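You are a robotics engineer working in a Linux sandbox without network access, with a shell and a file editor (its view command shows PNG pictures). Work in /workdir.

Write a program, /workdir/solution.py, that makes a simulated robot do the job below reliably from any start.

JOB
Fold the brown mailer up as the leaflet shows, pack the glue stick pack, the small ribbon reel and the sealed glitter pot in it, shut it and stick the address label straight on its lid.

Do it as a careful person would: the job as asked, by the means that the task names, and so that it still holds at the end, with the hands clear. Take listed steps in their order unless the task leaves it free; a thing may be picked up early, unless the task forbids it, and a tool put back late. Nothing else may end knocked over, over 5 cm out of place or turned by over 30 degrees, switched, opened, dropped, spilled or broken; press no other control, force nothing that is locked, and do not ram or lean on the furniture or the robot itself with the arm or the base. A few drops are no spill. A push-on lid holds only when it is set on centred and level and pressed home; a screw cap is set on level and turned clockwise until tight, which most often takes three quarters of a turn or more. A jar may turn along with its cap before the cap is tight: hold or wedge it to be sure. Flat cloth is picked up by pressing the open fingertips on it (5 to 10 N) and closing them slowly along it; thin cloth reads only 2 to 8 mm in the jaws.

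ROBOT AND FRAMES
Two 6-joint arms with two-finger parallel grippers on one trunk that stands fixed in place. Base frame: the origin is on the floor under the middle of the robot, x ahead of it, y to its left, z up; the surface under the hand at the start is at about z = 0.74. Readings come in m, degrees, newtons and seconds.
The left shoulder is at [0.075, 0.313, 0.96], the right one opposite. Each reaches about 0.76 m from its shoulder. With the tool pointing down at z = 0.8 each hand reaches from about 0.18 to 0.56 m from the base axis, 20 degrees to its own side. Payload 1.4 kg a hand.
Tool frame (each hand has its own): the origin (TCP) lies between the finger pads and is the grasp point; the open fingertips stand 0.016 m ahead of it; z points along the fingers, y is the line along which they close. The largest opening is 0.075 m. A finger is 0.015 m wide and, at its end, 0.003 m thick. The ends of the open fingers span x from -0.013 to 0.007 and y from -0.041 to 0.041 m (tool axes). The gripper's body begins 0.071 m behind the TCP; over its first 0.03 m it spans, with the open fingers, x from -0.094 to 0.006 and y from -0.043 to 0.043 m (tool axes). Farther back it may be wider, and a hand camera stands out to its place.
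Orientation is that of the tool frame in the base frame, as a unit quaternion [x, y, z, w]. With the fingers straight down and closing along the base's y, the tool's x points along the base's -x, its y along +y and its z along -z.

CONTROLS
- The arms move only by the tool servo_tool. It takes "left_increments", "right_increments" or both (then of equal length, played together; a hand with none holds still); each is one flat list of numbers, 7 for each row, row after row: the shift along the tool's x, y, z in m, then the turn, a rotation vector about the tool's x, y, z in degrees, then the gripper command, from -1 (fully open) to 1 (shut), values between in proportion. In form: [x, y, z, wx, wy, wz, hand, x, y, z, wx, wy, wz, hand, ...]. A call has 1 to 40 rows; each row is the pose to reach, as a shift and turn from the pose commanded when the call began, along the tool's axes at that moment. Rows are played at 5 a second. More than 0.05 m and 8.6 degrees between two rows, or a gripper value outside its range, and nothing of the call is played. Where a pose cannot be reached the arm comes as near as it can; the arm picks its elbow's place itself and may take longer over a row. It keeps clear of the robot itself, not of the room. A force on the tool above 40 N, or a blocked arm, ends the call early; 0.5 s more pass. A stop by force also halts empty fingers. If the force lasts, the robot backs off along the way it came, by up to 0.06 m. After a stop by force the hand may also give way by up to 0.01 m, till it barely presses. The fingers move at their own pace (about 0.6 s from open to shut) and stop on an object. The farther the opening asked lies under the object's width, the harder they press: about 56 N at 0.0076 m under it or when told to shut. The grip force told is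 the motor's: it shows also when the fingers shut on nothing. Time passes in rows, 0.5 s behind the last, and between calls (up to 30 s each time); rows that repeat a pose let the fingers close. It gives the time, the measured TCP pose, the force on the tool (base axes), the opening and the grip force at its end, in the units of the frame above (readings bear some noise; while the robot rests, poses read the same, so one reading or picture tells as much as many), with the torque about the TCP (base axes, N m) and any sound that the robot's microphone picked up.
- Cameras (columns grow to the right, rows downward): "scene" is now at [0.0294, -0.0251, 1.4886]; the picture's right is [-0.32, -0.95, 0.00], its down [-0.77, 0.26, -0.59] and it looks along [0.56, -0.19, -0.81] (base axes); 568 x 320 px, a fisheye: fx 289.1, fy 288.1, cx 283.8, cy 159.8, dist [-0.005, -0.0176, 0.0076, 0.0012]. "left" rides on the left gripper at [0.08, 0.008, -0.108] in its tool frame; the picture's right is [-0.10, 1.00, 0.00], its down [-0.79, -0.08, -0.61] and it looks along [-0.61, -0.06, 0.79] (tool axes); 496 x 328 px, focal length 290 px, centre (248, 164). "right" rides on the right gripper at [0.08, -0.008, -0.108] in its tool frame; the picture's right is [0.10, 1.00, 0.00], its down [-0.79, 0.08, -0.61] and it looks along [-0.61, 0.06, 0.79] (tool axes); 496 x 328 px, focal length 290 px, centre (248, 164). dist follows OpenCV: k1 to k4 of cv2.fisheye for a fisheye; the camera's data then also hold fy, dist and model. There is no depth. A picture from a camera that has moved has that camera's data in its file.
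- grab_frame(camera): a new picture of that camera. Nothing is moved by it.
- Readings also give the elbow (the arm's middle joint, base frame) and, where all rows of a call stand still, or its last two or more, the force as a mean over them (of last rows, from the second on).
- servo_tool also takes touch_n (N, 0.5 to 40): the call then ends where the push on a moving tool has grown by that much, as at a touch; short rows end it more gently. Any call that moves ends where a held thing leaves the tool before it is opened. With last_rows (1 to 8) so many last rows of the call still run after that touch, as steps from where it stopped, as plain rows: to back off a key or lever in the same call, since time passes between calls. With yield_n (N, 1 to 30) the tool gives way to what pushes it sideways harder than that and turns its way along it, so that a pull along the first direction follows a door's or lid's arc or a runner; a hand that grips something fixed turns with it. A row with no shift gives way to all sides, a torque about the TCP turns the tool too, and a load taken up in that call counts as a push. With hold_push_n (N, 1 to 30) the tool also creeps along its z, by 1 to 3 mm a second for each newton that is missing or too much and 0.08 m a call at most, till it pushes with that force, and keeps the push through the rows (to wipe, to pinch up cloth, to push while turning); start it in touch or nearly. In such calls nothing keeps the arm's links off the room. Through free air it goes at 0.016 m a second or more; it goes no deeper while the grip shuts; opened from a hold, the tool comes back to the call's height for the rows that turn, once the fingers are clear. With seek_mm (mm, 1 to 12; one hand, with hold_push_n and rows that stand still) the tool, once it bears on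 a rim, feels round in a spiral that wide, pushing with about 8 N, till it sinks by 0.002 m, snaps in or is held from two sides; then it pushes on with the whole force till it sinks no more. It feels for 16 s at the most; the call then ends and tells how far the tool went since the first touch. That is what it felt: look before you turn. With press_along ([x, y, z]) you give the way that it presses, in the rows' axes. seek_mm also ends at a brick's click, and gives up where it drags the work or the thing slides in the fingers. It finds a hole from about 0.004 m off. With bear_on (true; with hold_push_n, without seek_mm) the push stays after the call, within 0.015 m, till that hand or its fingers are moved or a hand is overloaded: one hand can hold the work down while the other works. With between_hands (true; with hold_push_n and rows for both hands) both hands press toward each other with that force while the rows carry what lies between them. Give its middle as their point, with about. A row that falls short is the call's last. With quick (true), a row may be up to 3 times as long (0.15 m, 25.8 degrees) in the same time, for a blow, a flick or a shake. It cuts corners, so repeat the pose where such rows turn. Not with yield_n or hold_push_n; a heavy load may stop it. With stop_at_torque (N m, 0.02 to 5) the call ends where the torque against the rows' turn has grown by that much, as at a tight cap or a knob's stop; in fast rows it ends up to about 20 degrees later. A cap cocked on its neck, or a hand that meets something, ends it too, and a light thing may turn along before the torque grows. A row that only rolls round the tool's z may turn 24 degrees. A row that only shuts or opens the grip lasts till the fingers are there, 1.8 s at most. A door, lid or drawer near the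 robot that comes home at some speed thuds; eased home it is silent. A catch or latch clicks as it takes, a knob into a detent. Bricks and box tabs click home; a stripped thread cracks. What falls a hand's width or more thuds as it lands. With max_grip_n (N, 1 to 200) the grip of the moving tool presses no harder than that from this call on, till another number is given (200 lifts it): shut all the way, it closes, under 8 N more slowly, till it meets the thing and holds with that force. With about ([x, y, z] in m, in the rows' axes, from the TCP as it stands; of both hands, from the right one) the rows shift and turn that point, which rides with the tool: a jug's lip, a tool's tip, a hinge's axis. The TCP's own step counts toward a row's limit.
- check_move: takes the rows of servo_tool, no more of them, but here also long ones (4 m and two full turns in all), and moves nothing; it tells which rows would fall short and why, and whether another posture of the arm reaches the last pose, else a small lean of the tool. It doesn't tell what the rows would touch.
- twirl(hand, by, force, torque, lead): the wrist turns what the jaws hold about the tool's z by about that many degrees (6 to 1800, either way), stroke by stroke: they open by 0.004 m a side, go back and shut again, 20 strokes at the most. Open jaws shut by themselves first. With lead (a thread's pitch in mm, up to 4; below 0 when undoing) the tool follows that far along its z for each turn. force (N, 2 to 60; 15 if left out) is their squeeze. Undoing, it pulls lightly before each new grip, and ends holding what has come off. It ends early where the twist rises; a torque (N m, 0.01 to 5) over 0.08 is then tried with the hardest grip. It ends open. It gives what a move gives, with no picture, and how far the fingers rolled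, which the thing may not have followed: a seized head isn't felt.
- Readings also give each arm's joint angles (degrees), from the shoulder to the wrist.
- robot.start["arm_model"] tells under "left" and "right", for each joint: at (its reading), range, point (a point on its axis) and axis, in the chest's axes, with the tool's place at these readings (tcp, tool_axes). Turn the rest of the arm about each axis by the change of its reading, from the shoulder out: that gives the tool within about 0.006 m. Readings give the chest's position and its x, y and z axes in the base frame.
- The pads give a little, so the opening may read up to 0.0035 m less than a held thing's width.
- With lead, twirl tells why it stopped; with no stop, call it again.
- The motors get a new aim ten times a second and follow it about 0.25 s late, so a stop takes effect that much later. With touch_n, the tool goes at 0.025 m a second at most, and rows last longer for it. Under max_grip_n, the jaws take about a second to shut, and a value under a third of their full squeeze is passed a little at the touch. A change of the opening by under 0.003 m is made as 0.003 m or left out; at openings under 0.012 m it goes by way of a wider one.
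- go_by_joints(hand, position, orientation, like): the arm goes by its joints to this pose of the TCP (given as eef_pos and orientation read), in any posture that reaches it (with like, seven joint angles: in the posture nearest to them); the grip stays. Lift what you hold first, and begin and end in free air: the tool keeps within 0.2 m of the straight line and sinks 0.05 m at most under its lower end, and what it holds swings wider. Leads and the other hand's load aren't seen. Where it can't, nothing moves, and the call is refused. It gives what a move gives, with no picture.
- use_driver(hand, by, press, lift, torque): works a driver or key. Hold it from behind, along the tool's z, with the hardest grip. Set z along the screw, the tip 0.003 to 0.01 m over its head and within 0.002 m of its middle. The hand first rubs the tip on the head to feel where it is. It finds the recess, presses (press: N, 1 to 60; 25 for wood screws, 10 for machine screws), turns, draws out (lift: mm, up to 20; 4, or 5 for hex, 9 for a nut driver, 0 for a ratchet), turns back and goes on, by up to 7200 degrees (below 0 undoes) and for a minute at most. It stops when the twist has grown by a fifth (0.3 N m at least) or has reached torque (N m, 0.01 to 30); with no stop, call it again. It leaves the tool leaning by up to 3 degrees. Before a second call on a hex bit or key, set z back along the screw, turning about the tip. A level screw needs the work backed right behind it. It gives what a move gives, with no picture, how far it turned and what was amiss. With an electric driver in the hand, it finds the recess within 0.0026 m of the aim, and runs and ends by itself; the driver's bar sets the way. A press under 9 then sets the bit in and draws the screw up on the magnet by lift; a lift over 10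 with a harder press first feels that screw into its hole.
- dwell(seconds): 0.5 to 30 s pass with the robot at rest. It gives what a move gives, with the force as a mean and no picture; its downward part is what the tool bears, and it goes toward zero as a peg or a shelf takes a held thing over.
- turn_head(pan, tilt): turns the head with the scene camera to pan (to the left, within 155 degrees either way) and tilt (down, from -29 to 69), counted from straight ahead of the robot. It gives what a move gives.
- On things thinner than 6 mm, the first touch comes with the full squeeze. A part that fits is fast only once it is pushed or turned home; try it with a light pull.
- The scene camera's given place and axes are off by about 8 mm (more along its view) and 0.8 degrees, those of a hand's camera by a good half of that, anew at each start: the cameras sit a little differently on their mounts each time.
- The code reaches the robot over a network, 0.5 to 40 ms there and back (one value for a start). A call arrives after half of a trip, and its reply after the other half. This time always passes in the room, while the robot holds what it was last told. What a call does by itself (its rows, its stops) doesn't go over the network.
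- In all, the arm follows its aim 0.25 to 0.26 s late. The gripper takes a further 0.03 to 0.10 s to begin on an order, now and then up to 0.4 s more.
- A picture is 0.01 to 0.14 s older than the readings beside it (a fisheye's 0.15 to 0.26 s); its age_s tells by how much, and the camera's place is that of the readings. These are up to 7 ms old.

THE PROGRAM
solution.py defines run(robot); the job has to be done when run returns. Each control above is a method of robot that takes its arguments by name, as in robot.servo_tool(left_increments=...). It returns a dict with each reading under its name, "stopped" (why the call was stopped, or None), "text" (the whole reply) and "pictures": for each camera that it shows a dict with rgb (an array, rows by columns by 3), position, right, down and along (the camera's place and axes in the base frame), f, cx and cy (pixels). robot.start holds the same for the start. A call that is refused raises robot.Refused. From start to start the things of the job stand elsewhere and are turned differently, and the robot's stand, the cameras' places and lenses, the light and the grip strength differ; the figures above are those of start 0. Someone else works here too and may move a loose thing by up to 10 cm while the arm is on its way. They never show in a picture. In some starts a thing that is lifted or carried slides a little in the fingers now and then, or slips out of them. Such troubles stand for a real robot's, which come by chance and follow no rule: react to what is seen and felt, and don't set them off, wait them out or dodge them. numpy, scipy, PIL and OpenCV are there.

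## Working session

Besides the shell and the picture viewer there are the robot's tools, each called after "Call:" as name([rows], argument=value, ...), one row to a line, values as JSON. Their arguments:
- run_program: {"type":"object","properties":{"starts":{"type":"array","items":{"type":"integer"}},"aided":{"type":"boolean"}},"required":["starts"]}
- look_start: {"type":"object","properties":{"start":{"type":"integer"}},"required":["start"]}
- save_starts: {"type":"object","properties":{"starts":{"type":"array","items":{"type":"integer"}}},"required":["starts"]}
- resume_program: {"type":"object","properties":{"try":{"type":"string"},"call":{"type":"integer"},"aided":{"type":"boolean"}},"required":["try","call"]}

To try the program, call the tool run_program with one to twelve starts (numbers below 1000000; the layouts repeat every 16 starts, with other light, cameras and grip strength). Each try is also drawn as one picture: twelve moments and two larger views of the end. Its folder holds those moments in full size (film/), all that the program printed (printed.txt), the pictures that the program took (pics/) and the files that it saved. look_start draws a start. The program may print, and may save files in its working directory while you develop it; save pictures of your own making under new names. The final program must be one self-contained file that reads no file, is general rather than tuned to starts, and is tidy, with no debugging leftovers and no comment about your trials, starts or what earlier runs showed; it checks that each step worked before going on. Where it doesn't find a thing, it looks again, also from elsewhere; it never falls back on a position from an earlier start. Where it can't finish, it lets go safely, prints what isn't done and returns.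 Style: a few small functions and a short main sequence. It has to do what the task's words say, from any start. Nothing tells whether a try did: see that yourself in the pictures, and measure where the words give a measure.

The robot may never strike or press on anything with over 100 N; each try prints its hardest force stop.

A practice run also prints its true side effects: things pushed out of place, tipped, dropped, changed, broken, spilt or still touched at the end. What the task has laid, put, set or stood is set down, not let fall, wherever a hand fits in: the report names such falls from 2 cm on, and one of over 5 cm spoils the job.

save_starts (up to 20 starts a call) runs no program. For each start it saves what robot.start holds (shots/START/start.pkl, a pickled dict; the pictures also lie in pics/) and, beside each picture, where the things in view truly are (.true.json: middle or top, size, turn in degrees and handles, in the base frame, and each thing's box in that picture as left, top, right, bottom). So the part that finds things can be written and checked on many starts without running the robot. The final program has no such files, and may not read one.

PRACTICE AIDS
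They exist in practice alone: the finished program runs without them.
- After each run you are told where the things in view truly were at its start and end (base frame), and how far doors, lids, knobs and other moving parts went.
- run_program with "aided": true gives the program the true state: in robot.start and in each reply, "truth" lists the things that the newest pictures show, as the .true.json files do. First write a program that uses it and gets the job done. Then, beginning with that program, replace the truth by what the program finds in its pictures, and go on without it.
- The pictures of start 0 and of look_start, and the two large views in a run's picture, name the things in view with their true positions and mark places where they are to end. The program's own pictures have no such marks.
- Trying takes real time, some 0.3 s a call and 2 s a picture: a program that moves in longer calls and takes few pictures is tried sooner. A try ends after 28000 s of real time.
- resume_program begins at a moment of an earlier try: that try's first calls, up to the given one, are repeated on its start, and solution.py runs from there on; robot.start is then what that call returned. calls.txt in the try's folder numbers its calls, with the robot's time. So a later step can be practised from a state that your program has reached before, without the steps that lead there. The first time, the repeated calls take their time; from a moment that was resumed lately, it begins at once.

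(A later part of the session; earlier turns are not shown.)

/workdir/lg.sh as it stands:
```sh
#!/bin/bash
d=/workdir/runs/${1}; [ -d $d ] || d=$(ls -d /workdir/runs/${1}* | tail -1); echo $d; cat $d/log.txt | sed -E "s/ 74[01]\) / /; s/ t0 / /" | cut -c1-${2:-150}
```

```bash
cd /workdir && ./lg.sh 097_start2 190 | awk '/-- 7 /,0' | head -90
```

```text
-- 7 rolling the right wall
151 come_down: l(-14 9 26) e(2 1 7) F(1 1 0) w0 | (405 -125 -92 
152 press: l(-18 6 3) e(-2 -2 -4) F(-1 -2 17) w0 | (405 -125 -92 
153 raise_side: r(176 -24 101) e(0 -4 -1) F(0 -1 0) w60 | (405 -125 -92 
154   look right ok n138 0.60 dtip(-3 1 -1) (412 -124 -92) front=82~0 back=82~0 lid=-4~1 LfrontE=84~1 LbackE=88~1 RfrontE=85~1 RbackE=87~1 Router=19~1 | (405 -125 -92 
155 raise_side: r(176 -19 25) e(0 1 1) F(-1 1 1) w60 | (405 -125 -92 
156 raise_side: r(124 -19 86) e(0 1 0) F(-0 -2 1) w30 | (405 -125 -92 Rinner=4 Router=54 Rtop=5
157 crease_top: r(128 -25 39) e(-1 -1 -0) F(1 -0 1) w30 | (405 -125 -92 Rinner=1 Router=32 Rtop=1
158 grip r(128 -24 38) F(1 0 0) w2.4/59N | (405 -125 -92 Router=39 Rtop=4
159 crease_top: r(130 -27 36) e(-4 -3 2) F(3 3 3) w2/59N | (404 -125 -93 Router=36 Rtop=16
160 crease_top: r(136 -27 26) e(-2 -3 0) F(1 4 4) w2/59N | (404 -126 742) -93 Rinner=-0 Router=23 Rtop=46
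161 crease_top: r(139 -27 18) e(-1 -3 1) F(0 2 4) w2/59N | (404 -126 -93 Router=13 Rtop=78
162 crease_top: r(131 -26 36) e(2 -2 -2) F(1 2 -1) w2/59N | (404 -126 -93 Rinner=-2 Router=34 Rtop=50
163 grip r(131 -26 37) F(0 -1 -1) w25.2/0N | (404 -126 -93 Rinner=-1 Router=32 Rtop=40
164 crease_top: r(138 -23 104) e(-1 1 -1) F(-1 0 -1) w25 | (404 -126 -93 Rinner=1 Router=31 Rtop=38
165 square_walls: r(170 20 161) e(0 -0 1) F(-1 -1 -0) w0 | (404 -126 -93 
166 nudge: r(113 96 106) e(-1 1 2) F(-0 1 1) w0 | (404 -126 -93 
167 nudge: r(110 41 109) e(4 -1 -6) F(3 5 -0) w0 | (404 -126 -93 back=92 lid=5 Router=29 Rwing=7
168 nudge: r(152 92 146) e(-1 -3 -4) F(-1 2 -1) w0 | (404 -126 -93 lid=-1 Rwing=1
169 square_walls: r(170 23 159) e(-0 3 -1) F(2 4 1) w0 | (404 -126 -93 
170 nudge: r(69 -92 41) e(2 -6 0) F(-0 -1 1) w0 | (404 -126 -93 
171 nudge: r(66 -50 46) e(2 2 -0) F(-1 -5 -1) w0 | (406 -126 -92 front=93 RfrontE=87
172 nudge: r(94 -96 94) e(-2 3 2) F(-1 2 -1) w0 | (406 -126 -92 front=86 RfrontE=85
173 roll_side: r(192 -11 45) e(2 -0 -1) F(-1 -0 1) w10 | (406 -126 -92 
174 roll_side: r(106 -10 50) e(-2 1 -0) F(1 -1 2) w60 | (406 -126 -92 RbackE=88 Rinner=8 Router=67 Rtop=84
175 roll_side: r(84 -13 53) e(-4 -2 -0) F(1 -1 1) w52 | (406 -126 -92 RfrontE=88 Rinner=7 Router=81 Rtop=77
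176 roll_side: r(71 -14 51) e(-2 -3 -2) F(3 -1 3) w48 | (406 -126 -92 RbackE=90 RfrontE=90 Router=90 Rtop=75
177 roll_side: r(69 -15 37) e(-1 -4 -4) F(1 3 1) w48 | (406 -126 -92 Rinner=13 Rtop=96
178 roll_side: r(70 -15 24) e(-0 -4 -2) F(0 -0 1) w43 | (406 -126 -92 Rinner=37 Rtop=97
179 roll_side: r(69 -13 11) e(-1 -2 -3) F(-1 -2 1) w42 | (406 -126 -92 Rinner=43 Router=90
180 seat_tab: r(76 -13 10) e(1 -2 -4) F(-2 -0 -1) w29/2N | (406 -126 -92 Rinner=60
   >> stopped in row 2 (left hand): the force on the tool passed its limit at 40 N (the readings are from after the stop); the commanded pose is now the measured one
   >> stopped in row 10 (left hand): the arm was blocked; the commanded pose is now the measured one
   !! a move ended early: stopped in row 10 (left hand): the arm was blocked; the commanded pose is now the measured one {'left': [54]}
182 play: l(-12 14 10) e(6 5 4) F(0 -0 -1) w0 | (407 -124 742) -93 Rinner=110 Rtop=70
   !! a move ended early: stopped in row 10 (left hand): the arm was blocked; the commanded pose is now the measured one {'right': [41]}
182 seat_tab: r(82 -14 11) e(-4 -3 -4) F(0 -0 0) w8/41N | (407 -124 742) -93 
   TROUBLE a move ended early: stopped in row 10 (left hand): the arm was blocked; the commanded pose is now the measured one
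183 grip r(82 -14 11) F(0 1 1) w30.6/0N | (407 -125 -93 Rinner=109
184 retreat: r(81 -52 82) e(-1 -0 -0) F(-1 2 -1) w31 | (407 -125 -93 
185 retreat: l(-64 -17 65) e(-5 -5 -6) F(2 2 -1) w0 | (407 -125 -93 
189   look scene ok n298 0.76  (414 -122 -92) front=86~1 back=92~1 lid=-4~1 LfrontE=84~1 LbackE=88~1 RfrontE=85~1 RbackE=87~1 Router=87~1 Rtop=42~3 Rinner=24~3 | (407 -125 -93 
189   look left ok n247 0.75 dtip(-0 0 0) (414 -122 -92) front=85~1 back=92~0 lid=-4~1 LfrontE=84~1 LbackE=88~1 RfrontE=85~1 RbackE=87~1 Router=87~1 Rtop=42~3 Rinner=24~3 | (407 -125 -93 
189   look right ok n269 0.76 dtip(1 0 0) (414 -122 -92) front=85~1 back=93~0 lid=-4~1 LfrontE=84~1 LbackE=88~1 RfrontE=85~1 RbackE=87~1 Router=88~1 Rtop=41~3 Rinner=24~3 | (407 -125 -93 
189 SURVEY Router 40>88/90 Rinner 0>24/108 cpu1.1
190 come_down: l(-16 7 17) e(0 -1 -2) F(0 1 2) w0 | (407 -125 -93 
191 press: l(-21 4 3) e(-4 -3 -3) F(-1 -1 16) w0 | (407 -125 -93 
   >> stopped in row 30 (right hand): the force on the tool passed its limit at 51 N (the readings are from after the stop); the commanded pose is now the measured one
   !! a move ended early: stopped in row 30 (right hand): the force on the tool passed its limit at 51 N (the readings are from after the stop); the commanded pose is now the measured one {'
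192 seat_tab: r(106 -44 63) e(31 -33 49) F(-1 0 1) w31 | (407 -125 -93 
   TROUBLE a move ended early: stopped in row 30 (right hand): the force on the tool passed its limit at 51 N (the readings are from after the stop); the commanded pose is now the measured o
193 grip r(103 -36 65) F(-0 1 3) w51.0/0N | (410 -116 -93 Rinner=108
194 retreat: r(99 -66 133) e(-2 3 -5) F(0 0 -1) w51 | (411 -115 -94 
195 retreat: l(-65 -18 65) e(-5 -4 -6) F(3 3 -1) w0 | (411 -115 -94 
199   look scene ok n298 0.77  (418 -113 -93) front=84~1 back=93~0 lid=-4~1 LfrontE=84~1 LbackE=88~1 RfrontE=85~1 RbackE=87~1 Router=87~1 Rtop=41~3 Rinner=24~3 | (411 -115 -94 
199   look left ok n242 0.76 dtip(0 -0 0) (419 -113 -93) front=84~0 back=93~0 lid=-4~1 LfrontE=84~1 LbackE=88~1 RfrontE=85~1 RbackE=87~1 Router=87~1 Rtop=41~3 Rinner=24~3 | (411 -115 -94 
199   look right ok n271 0.77 dtip(1 -0 0) (419 -113 -93) front=84~0 back=93~0 lid=-3~1 LfrontE=84~1 LbackE=88~1 RfrontE=85~1 RbackE=87~1 Router=88~1 Rtop=41~3 Rinner=24~3 | (411 -115 -94 
199 SURVEY Router 88>88/90 Rinner 24>24/108 cpu1.0
200 come_down: l(-15 10 20) e(1 2 2) F(-0 -0 2) w0 | (411 -115 -94 
201 press: l(-19 4 3) e(-2 -4 -4) F(-3 -2 15) w0 | (411 -115 -94 
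202 seat_tab: r(121 -19 25) e(46 -8 11) F(13 -7 20) w30 | (411 -115 -94 back=91 RfrontE=104 Rinner=64 Router=91 Rtop=54
203 seat_tab: r(106 -12 17) e(20 -1 2) F(3 -2 7) w0 | (411 -115 -94 RfrontE=96
204 seat_tab: r(119 -21 6) e(30 -10 -7) F(1 -4 13) w0 | (411 -115 -94 RfrontE=90 Router=90
205 seat_tab: r(128 -22 7) e(39 -11 -6) F(0 -3 14) w16 | (411 -115 -94 RfrontE=95
206 seat_tab: r(122 -23 7) e(37 -12 -4) F(9 -3 2) w15 | (411 -115 -94 RfrontE=96
207 seat_tab: r(120 -26 10) e(45 -15 -4) F(11 -4 4) w30 | (414 -108 -97 RfrontE=102 Router=91
208 seat_tab: r(99 -20 10) e(13 -9 -5) F(2 -1 1) w0 | (414 -108 -97 RfrontE=90
209 seat_tab: r(111 -23 6) e(22 -12 -7) F(-6 -4 18) w0 | (414 -108 -97 RfrontE=89 Router=85
210 seat_tab: r(120 -24 6) e(31 -13 -7) F(-3 -3 17) w16 | (414 -108 -97 Router=88
211 seat_tab: r(109 -24 6) e(24 -13 -5) F(7 -5 7) w15 | (415 -108 -97 front=85 RfrontE=91 Router=90
212 seat_tab: r(117 -25 10) e(41 -14 -4) F(11 -4 8) w30 | (415 -106 -98 back=90 RfrontE=101
213 seat_tab: r(97 -18 9) e(11 -7 -6) F(2 -1 -1) w0 | (415 -106 -98 RfrontE=91
214 seat_tab: r(107 -22 5) e(18 -11 -8) F(-3 -1 17) w0 | (415 -106 -98 RfrontE=89 Router=86
215 seat_tab: r(115 -23 6) e(26 -12 -7) F(-1 -4 19) w16 | (415 -106 -98 Router=90
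216 seat_tab: r(107 -22 6) e(22 -11 -5) F(6 -4 4) w15 | (415 -106 -98 RfrontE=90 Router=90
217 grip r(111 -23 7) F(7 -4 4) w25.8/0N | (416 -105 -98 RfrontE=94
218 seat_tab: r(90 -45 74) e(5 3 -3) F(0 1 -2) w26 | (416 -105 -98 RfrontE=85 Router=52
219 click_tab: r(92 -3 70) e(-3 -3 -3) F(-2 2 0) w0 | (416 -105 -98 
220 press: r(104 -6 53) e(9 -5 -7) F(1 2 6) w0 | (416 -105 -98 RfrontE=80 Rinner=56 Router=40 Rtop=66
221 let_go: r(99 2 103) e(3 3 3) F(0 -2 -1) w0 | (416 -105 -98 Rinner=58 Router=42 Rtop=55
222 let_go: l(-18 9 97) e(-1 1 -0) F(1 2 -2) w0 | (416 -106 -98 
Traceback (most recent call last):
  File "solution.py", line 1969, in run
    try: test(robot)
         ~~~~^^^^^^^
  File "solution.py", line 2017, in test
    def test(robot): go(robot)
                     ~~^^^^^^^
  File "solution.py", line 2013, in go
    log('--', k, step.name); carry_out(rig, step); mark(rig, f's{k + 1}')
```

```bash
cd /workdir && ./lg.sh 097_start13 190 | awk '/-- 7 /,0' | head -90
```

```text
-- 7 rolling the right wall
167 come_down: l(-14 8 22) e(3 -0 4) F(0 -1 2) w0 | (415 -14 -92 
168 press: l(-20 4 4) e(-4 -4 -3) F(-1 -3 19) w0 | (415 -14 -92 
169 raise_side: r(176 -23 104) e(0 -3 2) F(0 2 -1) w60 | (415 -14 -92 
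170   look right ok n136 0.55 dtip(-3 -1 -1) (417 -13 -92) front=82~0 back=82~0 lid=-4~1 LfrontE=83~1 LbackE=89~1 RfrontE=92~1 RbackE=88~1 Router=20~1 | (415 -14 -92 
171 raise_side: r(178 -19 23) e(2 1 -1) F(0 1 1) w60 | (415 -14 -92 
172 raise_side: r(124 -19 87) e(0 1 1) F(-1 3 -1) w30 | (415 -14 -92 Rinner=4 Router=56 Rtop=4
173 crease_top: r(128 -27 39) e(-2 -3 1) F(1 -2 2) w30 | (415 -14 -92 Rinner=1 Router=34 Rtop=1
174 grip r(128 -26 39) F(1 -1 0) w2.3/60N | (415 -14 -92 Rinner=0 Router=42
175 crease_top: r(130 -28 37) e(-4 -4 4) F(-0 1 4) w2/61N | (414 -15 -93 Router=41 Rtop=11
176 crease_top: r(132 -29 34) e(-6 -5 8) F(2 0 8) w3/60N | (414 -15 -93 Rinner=-2 Router=37 Rtop=31
177 crease_top: r(139 -29 20) e(-0 -5 3) F(1 -3 5) w3/60N | (414 -15 -93 Rinner=-5 Router=16 Rtop=80
178 crease_top: r(133 -28 37) e(3 -4 -2) F(1 -3 1) w2/60N | (414 -15 -93 Rinner=-4 Router=36 Rtop=50
179 grip r(132 -28 37) F(-1 -1 0) w25.5/0N | (414 -15 -93 Rinner=-1 Router=33 Rtop=40
180 crease_top: r(138 -23 104) e(-1 1 -1) F(-0 -1 -0) w26 | (414 -15 -93 Rinner=1
181 square_walls: r(171 21 161) e(1 1 1) F(-1 -2 -1) w0 | (414 -15 -93 
182 nudge: r(113 93 103) e(-1 -2 -1) F(0 1 1) w0 | (414 -15 -93 
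183 nudge: r(110 41 110) e(4 -1 -5) F(0 5 -1) w0 | (414 -15 -93 back=93 lid=3 Rtop=39 Rwing=7
184 nudge: r(154 95 150) e(2 1 0) F(-1 2 -1) w0 | (414 -15 -93 lid=-3 Rwing=1
185 square_walls: r(166 22 160) e(-4 2 0) F(0 3 0) w0 | (414 -15 -93 
186 nudge: r(70 -87 40) e(3 -1 -2) F(1 0 0) w0 | (414 -15 -93 
187 nudge: r(66 -53 46) e(2 -1 -0) F(1 -5 1) w0 | (414 -15 -93 front=93
188 nudge: r(97 -99 92) e(0 -1 0) F(-1 -0 -2) w0 | (414 -15 -93 front=86
189 roll_side: r(190 -12 48) e(-1 -1 2) F(-0 -1 2) w10 | (415 -15 -93 
190 roll_side: r(106 -9 51) e(-2 2 1) F(-0 -1 3) w60 | (415 -15 -93 RbackE=89 Rinner=8 Router=70 Rtop=81
191 roll_side: r(84 -10 51) e(-3 1 -2) F(2 -0 2) w52 | (415 -15 -93 back=92 Rinner=7 Router=85 Rtop=75
192 roll_side: r(73 -11 50) e(1 0 -3) F(5 -1 3) w48 | (415 -15 -93 Rinner=10 Router=89
193 roll_side: r(71 -11 35) e(1 -0 -6) F(1 0 3) w48 | (415 -15 -93 RbackE=90 Rinner=25 Router=90 Rtop=88
194 roll_side: r(71 -11 22) e(1 0 -4) F(-1 1 2) w43 | (415 -15 -93 RfrontE=91 Rinner=36 Rtop=99
195 roll_side: r(70 -11 11) e(0 -0 -3) F(2 -2 -0) w40/1N | (415 -15 -93 Rinner=46
196 seat_tab: r(77 -10 11) e(1 1 -3) F(-2 0 -1) w30/1N | (415 -15 -93 Rinner=57
197 seat_tab: r(87 -10 11) e(1 1 -4) F(0 -0 1) w8/59N | (415 -15 -93 RfrontE=90 Rinner=110 Rtop=70
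198 seat_tab: r(91 -13 9) e(2 -2 -4) F(-8 1 10) w8/59N | (415 -15 -93 
199 seat_tab: r(95 -14 7) e(6 -3 -6) F(-5 1 7) w17/3N | (415 -16 -93 Rinner=104 Rtop=76
200 seat_tab: r(83 -9 13) e(-2 2 2) F(0 0 0) w16 | (415 -16 -93 Rinner=103
201 seat_tab: r(76 -8 14) e(0 3 -0) F(1 -1 -0) w32 | (415 -16 -93 
202 seat_tab: r(88 -8 13) e(2 3 -2) F(-3 4 0) w8/60N | (415 -16 -93 Rtop=77
203 seat_tab: r(93 -11 10) e(4 0 -3) F(-9 -1 14) w8/60N | (415 -16 -93 
   >> heard: click | stopped in row 1 (right hand): the force on the tool passed its limit at 40 N (the readings are from after the stop); the commanded pose is now the measured one
   !! a move ended early: stopped in row 1 (right hand): the force on the tool passed its limit at 40 N (the readings are from after the stop); the commanded pose is now the measured one {'r
204 seat_tab: r(90 -8 10) e(1 3 -3) F(-0 -1 0) w16 | (415 -17 -93 front=88 Rinner=98 Rtop=81
   TROUBLE a move ended early: stopped in row 1 (right hand): the force on the tool passed its limit at 40 N (the readings are from after the stop); the commanded pose is now the measured on
205 grip r(93 -10 9) F(1 -0 0) w36.5/0N | (415 -17 -93 
206 retreat: r(95 -52 76) e(4 -3 -3) F(-1 0 -2) w36 | (415 -17 -93 
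207 retreat: l(-66 -19 66) e(-6 -5 -5) F(1 2 -1) w0 | (415 -17 -93 
211   look scene ok n303 0.81  (417 -13 -93) front=87~1 back=91~1 lid=-3~1 LfrontE=83~1 LbackE=89~1 RfrontE=93~1 RbackE=88~1 Router=90~2 Rtop=42~3 Rinner=-45~3 | (415 -17 -93 
211   look left ok n245 0.70 dtip(-1 -0 0) (417 -14 -92) front=87~1 back=91~0 lid=-3~1 LfrontE=83~1 LbackE=89~1 RfrontE=93~1 RbackE=88~1 Router=90~2 Rtop=42~3 Rinner=-45~3 | (415 -17 -93 
211   look right ok n277 0.79 dtip(0 -0 0) (417 -14 -92) front=87~1 back=91~0 lid=-3~1 LfrontE=83~1 LbackE=89~1 RfrontE=93~1 RbackE=88~1 Router=90~1 Rtop=43~2 Rinner=-44~2 | (415 -17 -93 
211 SURVEY Router 40>90/90 Rinner 0>-44/98 cpu1.1
212 come_down: l(-18 11 27) e(-1 3 8) F(-1 -2 0) w0 | (415 -17 -93 
213 press: l(-17 5 4) e(-0 -3 -2) F(-3 -4 22) w0 | (415 -18 -93 
214 raise_side: r(175 -17 104) e(-1 3 2) F(0 1 1) w60 | (415 -18 -93 
215   look right ok n112 0.59 dtip(-1 -1 -0) (418 -14 -92) front=87~1 back=91~0 lid=-3~1 LfrontE=83~1 LbackE=89~1 RfrontE=93~1 RbackE=88~1 Router=90~1 Rtop=43~2 Rinner=-44~2 | (415 -18 -93 
216 raise_side: r(176 -23 24) e(0 -3 0) F(1 0 1) w60 | (415 -18 -93 
217 raise_side: r(123 -16 87) e(-1 4 1) F(0 3 -0) w30 | (415 -18 -93 
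218 crease_top: r(130 -24 38) e(0 0 -1) F(0 -0 1) w30 | (415 -18 -93 
219 grip r(130 -24 38) F(0 0 -0) w0.0/46N | (415 -18 -93 
   TROUBLE the side wall was missed
220 retreat: r(184 -45 90) e(-2 -2 -2) F(-0 -3 -0) w0 | (415 -18 -93 
221 retreat: l(-60 -14 65) e(0 3 -3) F(1 2 -2) w0 | (416 -19 -93 
225   look scene ok n305 0.80  (419 -15 -93) front=87~1 back=91~0 lid=-3~1 LfrontE=83~1 LbackE=89~1 RfrontE=93~1 RbackE=88~1 Router=90~2 Rtop=43~2 Rinner=-45~3 | (416 -19 -93 
225   look left ok n244 0.71 dtip(-0 -0 0) (419 -15 -92) front=87~0 back=91~0 lid=-3~1 LfrontE=83~1 LbackE=89~1 RfrontE=93~1 RbackE=88~1 Router=90~2 Rtop=43~2 Rinner=-45~3 | (416 -19 -93 
225   look right ok n277 0.79 dtip(0 0 0) (419 -15 -92) front=87~0 back=91~0 lid=-3~1 LfrontE=84~1 LbackE=89~1 RfrontE=93~1 RbackE=88~1 Router=90~1 Rtop=43~2 Rinner=-44~2 | (416 -19 -93 
225 SURVEY Router 90>90/90 Rinner -44>-44/98 cpu0.9
226 come_down: l(-18 12 22) e(-2 4 4) F(-1 -1 2) w0 | (416 -19 -93 
227 press: l(-19 3 5) e(-3 -5 -2) F(-2 -3 19) w0 | (416 -19 -93 
228 raise_side: r(175 -18 101) e(-1 2 -1) F(0 -2 1) w60 | (416 -19 -93 
229   look right ok n110 0.60 dtip(-0 1 -0) (419 -16 -93) front=87~0 back=91~0 lid=-3~1 LfrontE=84~1 LbackE=89~1 RfrontE=93~1 RbackE=88~1 Router=90~1 Rtop=44~2 Rinner=-44~2 | (416 -19 -93 
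230 raise_side: r(177 -23 23) e(1 -3 -1) F(0 -2 2) w60 | (416 -19 -93 
231 raise_side: r(122 -16 89) e(-1 4 3) F(-0 1 1) w30 | (416 -19 -93 
232 crease_top: r(129 -23 39) e(-1 1 -0) F(-0 -0 1) w30 | (416 -19 -93 
233 grip r(129 -23 39) F(-0 0 0) w0.0/46N | (416 -19 -93 
Traceback (most recent call last):
  File "solution.py", line 1969, in run
    try: test(robot)
         ~~~~^^^^^^^
  File "solution.py", line 2017, in test
    def test(robot): go(robot)
                     ~~^^^^^^^
  File "solution.py", line 2013, in go
    log('--', k, step.name); carry_out(rig, step); mark(rig, f's{k + 1}')
                             ~~~~~~~~~^^^^^^^^^^^
  File "solution.py", line 1881, in carry_out
    raise Trouble(trouble)
<run_path>.Trouble: the side wall was missed
```

```bash
cd /workdir && ./lg.sh 097_start3 170 | awk '/-- 12 /,/-- 13 /' | head -60; ./lg.sh 097_start3 170 | awk '/-- 17 /,0' | head -40
```

```text
-- 12 folding the tuck flap
352 hold_wall: l(-109 -23 100) e(1 0 -0) F(1 -1 0) w0 | (425 -47 -92 
353   look left ok n193 0.70 dtip(-2 0 0) (421 -47 -93) front=88~0 back=89~0 lid=7~0 LfrontE=82~1 LbackE=91~1 Louter=90~0 Ltop=90~1 Linner=85~1 Lwing=81~2 RfrontE=83~1 Rb
354 hold_wall: l(-84 -15 72) e(0 2 1) F(-1 -3 0) w0 | (425 -47 -92 
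355 hold_wall: l(-84 -19 53) e(-0 -2 -5) F(0 1 15) w0 | (425 -47 -92 Linner=84 Ltop=95
356 bend_flap: r(21 69 206) e(21 13 40) F(7 3 14) w40 | (425 -47 -92 flap=-1 lid=2
357 grip r(16 81 202) F(5 3 9) w0.0/42N | (427 -46 742) -91 flap=-4 lid=-9
   TROUBLE the flap was missed
358 retreat: l(-125 -35 116) e(0 -5 -4) F(3 1 -0) w0 | (425 -37 745) -88 t4 lid=-4
362   look scene FAIL n265 0.00  (421 -47 -93) front=88~0 back=89~0 lid=9~3 flap=27~3 LfrontE=82~1 LbackE=91~1 Louter=90~0 Ltop=90~1 Linner=85~1 Lwing=81~2 RfrontE=83~1 R
362   look left FAIL n220 0.03 dtip(0 0 0) (421 -47 -93) front=88~0 back=89~0 lid=9~3 flap=27~3 LfrontE=82~1 LbackE=91~1 Louter=90~0 Ltop=90~1 Linner=85~1 Lwing=81~2 Rfro
362   look right FAIL n205 0.00 dtip(0 0 0) (421 -47 -93) front=88~0 back=89~0 lid=9~3 flap=27~3 LfrontE=82~1 LbackE=91~1 Louter=90~0 Ltop=90~1 Linner=85~1 Lwing=81~2 Rfr
362   look scene ok n261 0.80  (340 12 -120) front=88~0 back=89~0 LfrontE=82~1 LbackE=91~1 Louter=90~0 Ltop=90~1 Linner=85~1 Lwing=82~2 RfrontE=83~1 RbackE=91~1 Router=89
362   look left ok n233 0.74 dtip(0 -1 0) (340 13 -120) front=88~0 back=89~0 LfrontE=82~1 LbackE=91~1 Louter=90~0 Ltop=90~1 Linner=85~1 Lwing=82~2 RfrontE=83~1 RbackE=91~
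362   look right ok n185 0.72 dtip(-0 1 -0) (340 13 -120) front=88~0 back=88~0 LfrontE=82~1 LbackE=91~1 Louter=90~0 Ltop=90~1 Linner=85~1 Lwing=82~2 RfrontE=83~1 RbackE=9
362 SURVEY lid 7>-0/-0 flap 0>0/-1 cpu2.3
363 hold_wall: l(-110 -24 100) e(0 -1 -0) F(-1 1 0) w0 | (344 12 -120 
364   look left ok n195 0.70 dtip(-2 1 0) (339 12 -120) front=88~0 back=88~0 LfrontE=82~1 LbackE=91~1 Louter=90~0 Ltop=90~1 Linner=85~1 Lwing=82~2 RfrontE=83~1 RbackE=91~
365 hold_wall: l(-85 -17 69) e(-1 -1 -1) F(1 -3 1) w0 | (344 12 -120 
366 hold_wall: l(-83 -17 51) e(1 -0 -7) F(-0 -0 13) w0 | (344 12 -120 Rinner=91
367 bend_flap: r(-0 54 163) e(-0 -1 -3) F(-0 -1 -0) w40 | (344 12 742) -120 
368 grip r(0 54 162) F(1 -0 0) w2.1/54N | (344 12 -120 flap=3 lid=-2
369 bend_flap: r(-1 144 95) e(-1 3 -1) F(1 -1 3) w2/55N | (345 11 -119 back=87 flap=100 lid=-66
370 wait 10 | (345 11 -119 Rtop=88
371 bend_flap: r(-1 116 138) e(-1 1 -3) F(1 -1 0) w2/56N | (345 12 742) -120 back=89 flap=58 lid=-40
372 grip r(-0 117 138) F(-0 0 -0) w30.0/0N | (345 12 742) -120 lid=-39
373 bend_flap: r(42 98 202) e(-2 2 -2) F(-1 -1 -1) w30 | (345 12 742) -120 
374 let_go: l(-79 -14 88) e(5 3 -0) F(-1 4 -0) w0 | (345 12 742) -120 
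378   look scene ok n376 0.75  (341 12 -120) front=88~0 back=88~0 lid=-39~1 flap=57~2 LfrontE=82~1 LbackE=91~1 Louter=90~0 Ltop=90~1 Linner=86~1 Lwing=83~2 RfrontE=83~1 R
378   look left ok n341 0.77 dtip(-0 -0 0) (341 12 -120) front=88~0 back=88~0 lid=-39~1 flap=56~2 LfrontE=82~1 LbackE=91~1 Louter=90~0 Ltop=90~1 Linner=86~1 Lwing=83~2 Rf
378   look right ok n293 0.65 dtip(-0 0 -1) (341 12 -120) front=88~0 back=89~0 lid=-39~1 flap=56~1 LfrontE=82~1 LbackE=91~1 Louter=90~0 Ltop=90~1 Linner=85~1 Lwing=83~2 R
378 SURVEY lid -36>-39/-39 flap 57>56/58 cpu1.3
== s13: call 378, t=0 s, real 1824 s
-- 13 packing the glue stick pack
-- 17 sticking the label on
458 overlook_lid: l(-32 -7 189) e(-2 3 4) F(-1 -4 -1) w0 | (352 -3 -113 
459   look left FAIL n162 0.36 dtip(0 0 0) (347 -2 -113) front=88~0 back=89~0 lid=96~1 flap=90~3 LfrontE=82~1 LbackE=91~1 Louter=90~0 Ltop=90~1 Linner=86~1 Lwing=85~1 Rfr
460   spot left label: None | (436 -366 815) y-110 t0
462   spot scene label: (433 -365 815) y-109.2 f0.95 | (436 -366 815) y-110 t0
463 peel_label: r(339 167 123) e(-4 -2 -1) F(1 -1 2) w30 | (352 -3 -113 
464   spot right label: (427 -370 814) y-109.4 f0.95 | (436 -366 815) y-110 t0
465 peel_label: r(316 196 73) e(3 1 0) F(1 -0 -0) w30 | (352 -3 -113 
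466 grip r(316 196 78) F(-0 -1 3) w0.3/55N | (352 -3 -113 
467 peel_label: r(311 192 124) e(-2 -3 1) F(2 1 1) w0 | (352 -3 -113 
468 overlook_lid: l(-30 -12 183) e(0 -2 -2) F(0 0 1) w0 | (352 -3 -113 
469   look left ok n153 0.52 dtip(-1 1 -0) (346 -2 -114) front=88~0 back=89~0 lid=95~1 flap=90~3 LfrontE=82~1 LbackE=91~1 Louter=90~0 Ltop=90~1 Linner=86~1 Lwing=85~1 Rfr
470 line_up_label: r(26 -7 108) e(2 2 -2) F(1 0 1) w0 | (352 -3 -113 
471   spot left label: (354 -18 838) y-110.9 f0.74 | (358 -21 834) y-109 t38
472 line_up_label: r(31 -9 110) e(-2 2 -1) F(-1 1 -2) w0 | (352 -3 -113 
473   spot left label: (350 -23 841) y-113.3 f0.67 | (354 -27 835) y-111 t36
474 lay_label: r(35 -26 63) e(1 -0 0) F(0 1 -3) w0 | (352 -3 -113 
475 come_down: l(24 19 69) e(2 1 0) F(-0 -0 1) w0 | (352 -3 -113 
476 press: l(21 16 56) e(-1 -2 -1) F(-0 -2 5) w0 | (352 -3 -113 
   !! a pose is out of reach {'right': [-11, -20, -20]}
476 lay_label: r(35 -26 63) e(-61 10 -13) F(-1 -0 -1) w0 | (352 -3 -113 
   TROUBLE a pose is out of reach
477 retreat: r(46 -28 102) e(11 -3 -21) F(-2 1 -4) w0 | (352 -3 -113 
478 retreat: l(-13 9 129) e(1 -1 1) F(-0 3 -0) w0 | (352 -3 -113 
482   look scene ok n189 0.79  (340 -5 -115) front=88~0 back=89~0 lid=98~2 flap=90~3 LfrontE=82~1 LbackE=91~1 Louter=90~0 Ltop=90~1 Linner=86~1 Lwing=85~1 RfrontE=83~1 Rb
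482   look left ok n193 0.80 dtip(-0 -0 0) (340 -5 -115) front=88~0 back=89~0 lid=96~1 flap=90~3 LfrontE=82~1 LbackE=91~1 Louter=90~0 Ltop=90~1 Linner=86~1 Lwing=85~1 Rfr
482   look right ok n150 0.63 dtip(0 0 -0) (340 -5 -115) front=88~0 back=89~0 lid=95~1 flap=90~3 LfrontE=82~1 LbackE=91~1 Louter=90~0 Ltop=90~1 Linner=86~1 Lwing=85~1 Rfr
482 SURVEY lid 95>95/92 cpu1.0
483 overlook_lid: l(-30 -12 186) e(0 -2 1) F(-1 -1 -0) w0 | (352 -3 -113 
484   look left FAIL n147 0.26 dtip(0 0 0) (340 -5 -115) front=88~0 back=89~0 lid=95~1 flap=90~3 LfrontE=82~1 LbackE=91~1 Louter=90~0 Ltop=90~1 Linner=86~1 Lwing=85~1 Rfr
485   spot left label: None | (289 -213 983) y56 t90
487   spot scene label: None | (225 -531 924) y-103 t88
490   spot scene label: None | (225 -531 924) y-103 t88
493   spot scene label: None | (225 -531 924) y-103 t88
   TROUBLE the label is not to be seen
494 retreat: l(-60 -31 255) e(2 -0 -1) F(1 0 -1) w0 | (352 -3 -113 
500   look scene ok n189 0.81  (340 -5 -115) front=88~0 back=89~0 lid=98~2 flap=90~3 LfrontE=82~1 LbackE=91~1 Louter=90~0 Ltop=90~1 Linner=86~1 Lwing=85~1 RfrontE=83~1 Rb
500   look left ok n189 0.79 dtip(-0 0 0) (340 -6 -115) front=88~0 back=89~0 lid=96~1 flap=90~3 LfrontE=82~0 LbackE=91~1 Louter=90~0 Ltop=90~1 Linner=86~1 Lwing=85~1 Rfro
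500   look right ok n161 0.65 dtip(0 -0 -0) (340 -6 -115) front=88~0 back=89~0 lid=95~1 flap=90~3 LfrontE=82~0 LbackE=91~1 Louter=90~0 Ltop=90~1 Linner=86~1 Lwing=85~1 Rf
500 SURVEY lid 95>95/92 cpu0.9
```

```bash
cd /workdir && ./lg.sh 097_start4 170 | awk '/-- 16 /,0' | grep -v "look .* ok" | head -100
```

```text
-- 16 shutting the lid
407 hold_wall: l(-108 -22 101) e(2 2 1) F(-0 0 0) w0 | (430 -17 -85 
409 hold_wall: l(-82 -18 69) e(1 -2 -1) F(-1 -0 2) w0 | (430 -17 -85 
410 hold_wall: l(-87 -17 54) e(-4 -1 -4) F(0 -0 19) w0 | (430 -17 -85 
411 tuck_flap: r(-38 124 172) e(0 -1 2) F(1 -2 2) w30 | (430 -17 -85 lid=-43
412 tuck_flap: r(-37 86 179) e(0 3 3) F(1 -1 1) w6 | (430 -17 -85 flap=57 lid=-31
413 tuck_flap: r(-39 60 180) e(-1 2 5) F(2 -4 0) w21 | (430 -17 -85 back=90 flap=62 lid=-25
414 tuck_flap: r(-39 31 170) e(-2 7 9) F(-1 2 2) w37 | (430 -17 -85 flap=89 lid=-20
415 tuck_flap: r(-40 15 149) e(-3 15 14) F(-2 4 4) w43 | (430 -17 -85 flap=121 lid=-14
416 tuck_flap: r(-35 0 115) e(1 7 -2) F(0 -0 -0) w39 | (430 -17 -85 flap=71 lid=-28
417 tuck_flap: r(-31 -7 109) e(7 -3 -11) F(-1 2 -1) w32 | (430 -17 -85 flap=67
418 tuck_flap: r(-32 -18 99) e(10 -8 -17) F(-3 3 -1) w32 | (430 -17 -85 
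419 tuck_flap: r(-36 -19 92) e(11 -6 -17) F(-1 3 -0) w32 | (430 -17 -85 
420 tuck_flap: r(-38 -22 84) e(9 -3 -14) F(1 0 2) w32 | (430 -17 -85 
421 tuck_flap: r(-31 -29 68) e(7 -2 -8) F(1 -1 4) w32 | (430 -17 -85 
422 tuck_flap: r(-29 -33 67) e(9 -1 -11) F(-1 2 1) w32 | (430 -17 -85 front=88
423 tuck_flap: r(-23 -44 64) e(15 -9 -17) F(1 -1 1) w35 | (430 -17 -85 
424 tuck_flap: r(-20 -61 57) e(18 -16 -23) F(0 -1 -0) w50 | (430 -17 -85 
425 let_go: l(-84 -16 91) e(0 1 3) F(1 -0 -1) w0 | (430 -17 742) -85 front=89
427 press_lid: r(-13 -73 35) e(25 -25 -32) F(-0 1 0) w50 | (430 -17 742) -85 
428 press_lid: r(-1 -86 10) e(37 -36 -47) F(2 -2 1) w50 | (421 -18 742) -84 lid=-29
429 wait 10 | (420 -18 -83 
430 let_go: r(-38 -49 117) e(-0 0 -0) F(1 -2 -1) w50 | (421 -18 -84 
434 SURVEY lid 91>-27/-29 cpu0.9
   TROUBLE the lid did not stay bent
438 SURVEY lid -27>-27/-29 cpu0.9
439 hold_wall: l(-110 -22 100) e(0 1 0) F(-2 -2 0) w0 | (421 -18 -84 
441 hold_wall: l(-84 -16 72) e(-0 0 2) F(-2 -1 0) w0 | (421 -18 -84 
442 hold_wall: l(-85 -18 53) e(-2 -2 -5) F(-2 -1 19) w0 | (421 -17 -84 
443 tuck_flap: r(-34 99 179) e(4 4 6) F(2 -3 0) w30 | (420 -16 -85 flap=71 lid=-32
444 tuck_flap: r(-38 70 167) e(-0 5 5) F(-0 4 2) w25 | (420 -16 -85 flap=101 lid=-22
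445 tuck_flap: r(-39 56 173) e(-1 0 -1) F(-0 3 1) w21 | (420 -16 -85 flap=87 lid=-15
446 tuck_flap: r(-37 22 160) e(-0 -3 -5) F(-0 0 0) w38 | (420 -16 -85 lid=8
447 tuck_flap: r(-37 1 138) e(-0 -6 -7) F(-3 3 2) w44 | (420 -16 -85 flap=94 lid=23
448 tuck_flap: r(-37 4 130) e(1 -6 -5) F(-2 3 2) w39 | (420 -16 -85 flap=110
449 tuck_flap: r(-38 -0 120) e(0 -10 -7) F(0 -1 2) w32 | (420 -16 -85 flap=125 Lwing=85 lid=30
450 tuck_flap: r(-38 -11 108) e(-0 -10 -8) F(-0 -0 3) w32/2N | (420 -16 -85 flap=127 Lwing=91 lid=40 Rwing=86
451 tuck_flap: r(-38 -16 97) e(-0 -7 -5) F(-0 1 3) w32/1N | (420 -16 -85 flap=131 Lwing=94 lid=48 Rwing=88
452 tuck_flap: r(-38 -21 85) e(-0 -3 -2) F(3 -2 4) w30/4N | (420 -16 -85 back=91 flap=134 Lwing=95 lid=57
453 tuck_flap: r(-40 -26 78) e(-2 1 3) F(-1 2 2) w30/3N | (420 -16 -85 flap=133 Lwing=96 lid=63
454 tuck_flap: r(-38 -34 74) e(-1 -2 -4) F(-1 2 0) w31/4N | (420 -16 -85 flap=117 Lwing=99 lid=70
455 tuck_flap: r(-35 -44 71) e(3 -8 -10) F(0 -0 3) w36 | (420 -16 -85 flap=100 Lwing=104 lid=78 Rwing=88
456 tuck_flap: r(-34 -49 70) e(4 -4 -10) F(0 -1 2) w51 | (420 -16 -85 flap=98 Lwing=106 lid=80
457 let_go: l(-82 -17 88) e(2 -1 0) F(0 -0 -2) w0 | (420 -16 -85 Lwing=91
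459 press_lid: r(-31 -56 55) e(7 -8 -13) F(0 -1 10) w51 | (417 -19 -84 flap=88 Lwing=90 lid=91
460 press_lid: r(-32 -57 53) e(6 -8 -4) F(3 -2 20) w50 | (417 -19 -84 
461 wait 10 | (417 -18 -84 
462 let_go: r(-38 -53 114) e(-0 -3 -2) F(1 -2 -0) w51 | (417 -18 -84 
466 SURVEY lid 91>96/92 cpu0.9
== s17: call 466, t=0 s, real 2103 s
-- 17 sticking the label on
467 overlook_lid: l(-29 -9 188) e(1 1 3) F(2 2 1) w0 | (417 -18 -84 
469   spot left label: None | (322 -377 815) y-59 t0
471   spot scene label: (322 -380 815) y-59.4 f0.94 | (322 -377 815) y-59 t0
472 peel_label: r(395 -171 136) e(-3 0 0) F(0 0 1) w30 | (417 -18 -84 
473   spot right label: (314 -381 817) y-59.8 f0.99 | (322 -377 815) y-59 t0
474 peel_label: r(364 -154 76) e(1 0 -1) F(1 -0 1) w30 | (417 -18 -84 
475 grip r(364 -154 89) F(3 -5 5) w0.3/50N | (417 -18 -84 
476 peel_label: r(364 -152 128) e(1 3 1) F(2 1 -2) w0 | (417 -18 -84 
477 overlook_lid: l(-29 -10 185) e(1 0 -0) F(2 3 2) w0 | (417 -18 -84 
479 line_up_label: r(24 -11 110) e(-0 -2 -1) F(1 -1 2) w0 | (417 -18 -84 Rinner=87 Rtop=93
480   spot left label: None | (408 -41 825) y-83 t93
   TROUBLE the label is not in the hand
481 retreat: l(-63 -28 253) e(-1 -1 -1) F(-1 0 -2) w0 | (417 -18 -84 
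482 retreat: r(56 -67 152) e(1 1 -5) F(-1 1 -0) w0 | (417 -18 -84 
486   look scene FAIL n166 0.10  (415 -20 -85) front=88~0 back=89~0 lid=96~3 flap=90~2 LfrontE=84~1 LbackE=88~1 Louter=90~0 Ltop=90~1 Linner=86~1 Lwing=86~1 RfrontE=90~1 
486   look left FAIL n200 0.06 dtip(0 0 0) (415 -20 -85) front=88~0 back=89~0 lid=96~3 flap=90~2 LfrontE=84~1 LbackE=88~1 Louter=90~0 Ltop=90~1 Linner=86~1 Lwing=86~1 Rfr
486   look right FAIL n203 0.05 dtip(0 0 0) (415 -20 -85) front=88~0 back=89~0 lid=96~3 flap=90~2 LfrontE=84~1 LbackE=88~1 Louter=90~0 Ltop=90~1 Linner=86~1 Lwing=86~1 Rf
486 SURVEY lid 96>95/91 cpu1.8
487 overlook_lid: l(-31 -10 185) e(-1 0 -0) F(-0 -1 -0) w0 | (417 -18 -84 
489   spot left label: None | (287 -228 974) y56 t90
491   spot scene label: None | (226 -525 919) y-98 t90
494   spot scene label: None | (226 -525 919) y-98 t90
497   spot scene label: None | (226 -525 919) y-98 t90
   TROUBLE the label is not to be seen
498 retreat: l(-62 -26 256) e(-0 1 0) F(1 -1 -1) w0 | (417 -18 -84 
504 SURVEY lid 95>95/91 cpu0.9
505 overlook_lid: l(-29 -11 184) e(1 -1 -1) F(-1 -2 1) w0 | (417 -18 -84 
507   spot left label: None | (286 -177 973) y55 t90
509   spot scene label: None | (228 -526 921) y-98 t90
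512   spot scene label: None | (228 -526 921) y-98 t90
515   spot scene label: None | (228 -526 921) y-98 t90
Traceback (most recent call last):
  File "solution.py", line 1969, in run
    try: test(robot)
         ~~~~^^^^^^^
  File "solution.py", line 2017, in test
    def test(robot): go(robot)
                     ~~^^^^^^^
  File "solution.py", line 2013, in go
    log('--', k, step.name); carry_out(rig, step); mark(rig, f's{k + 1}')
                             ~~~~~~~~~^^^^^^^^^^^
  File "solution.py", line 1881, in carry_out
    raise Trouble(trouble)
<run_path>.Trouble: the label is not to be seen
```

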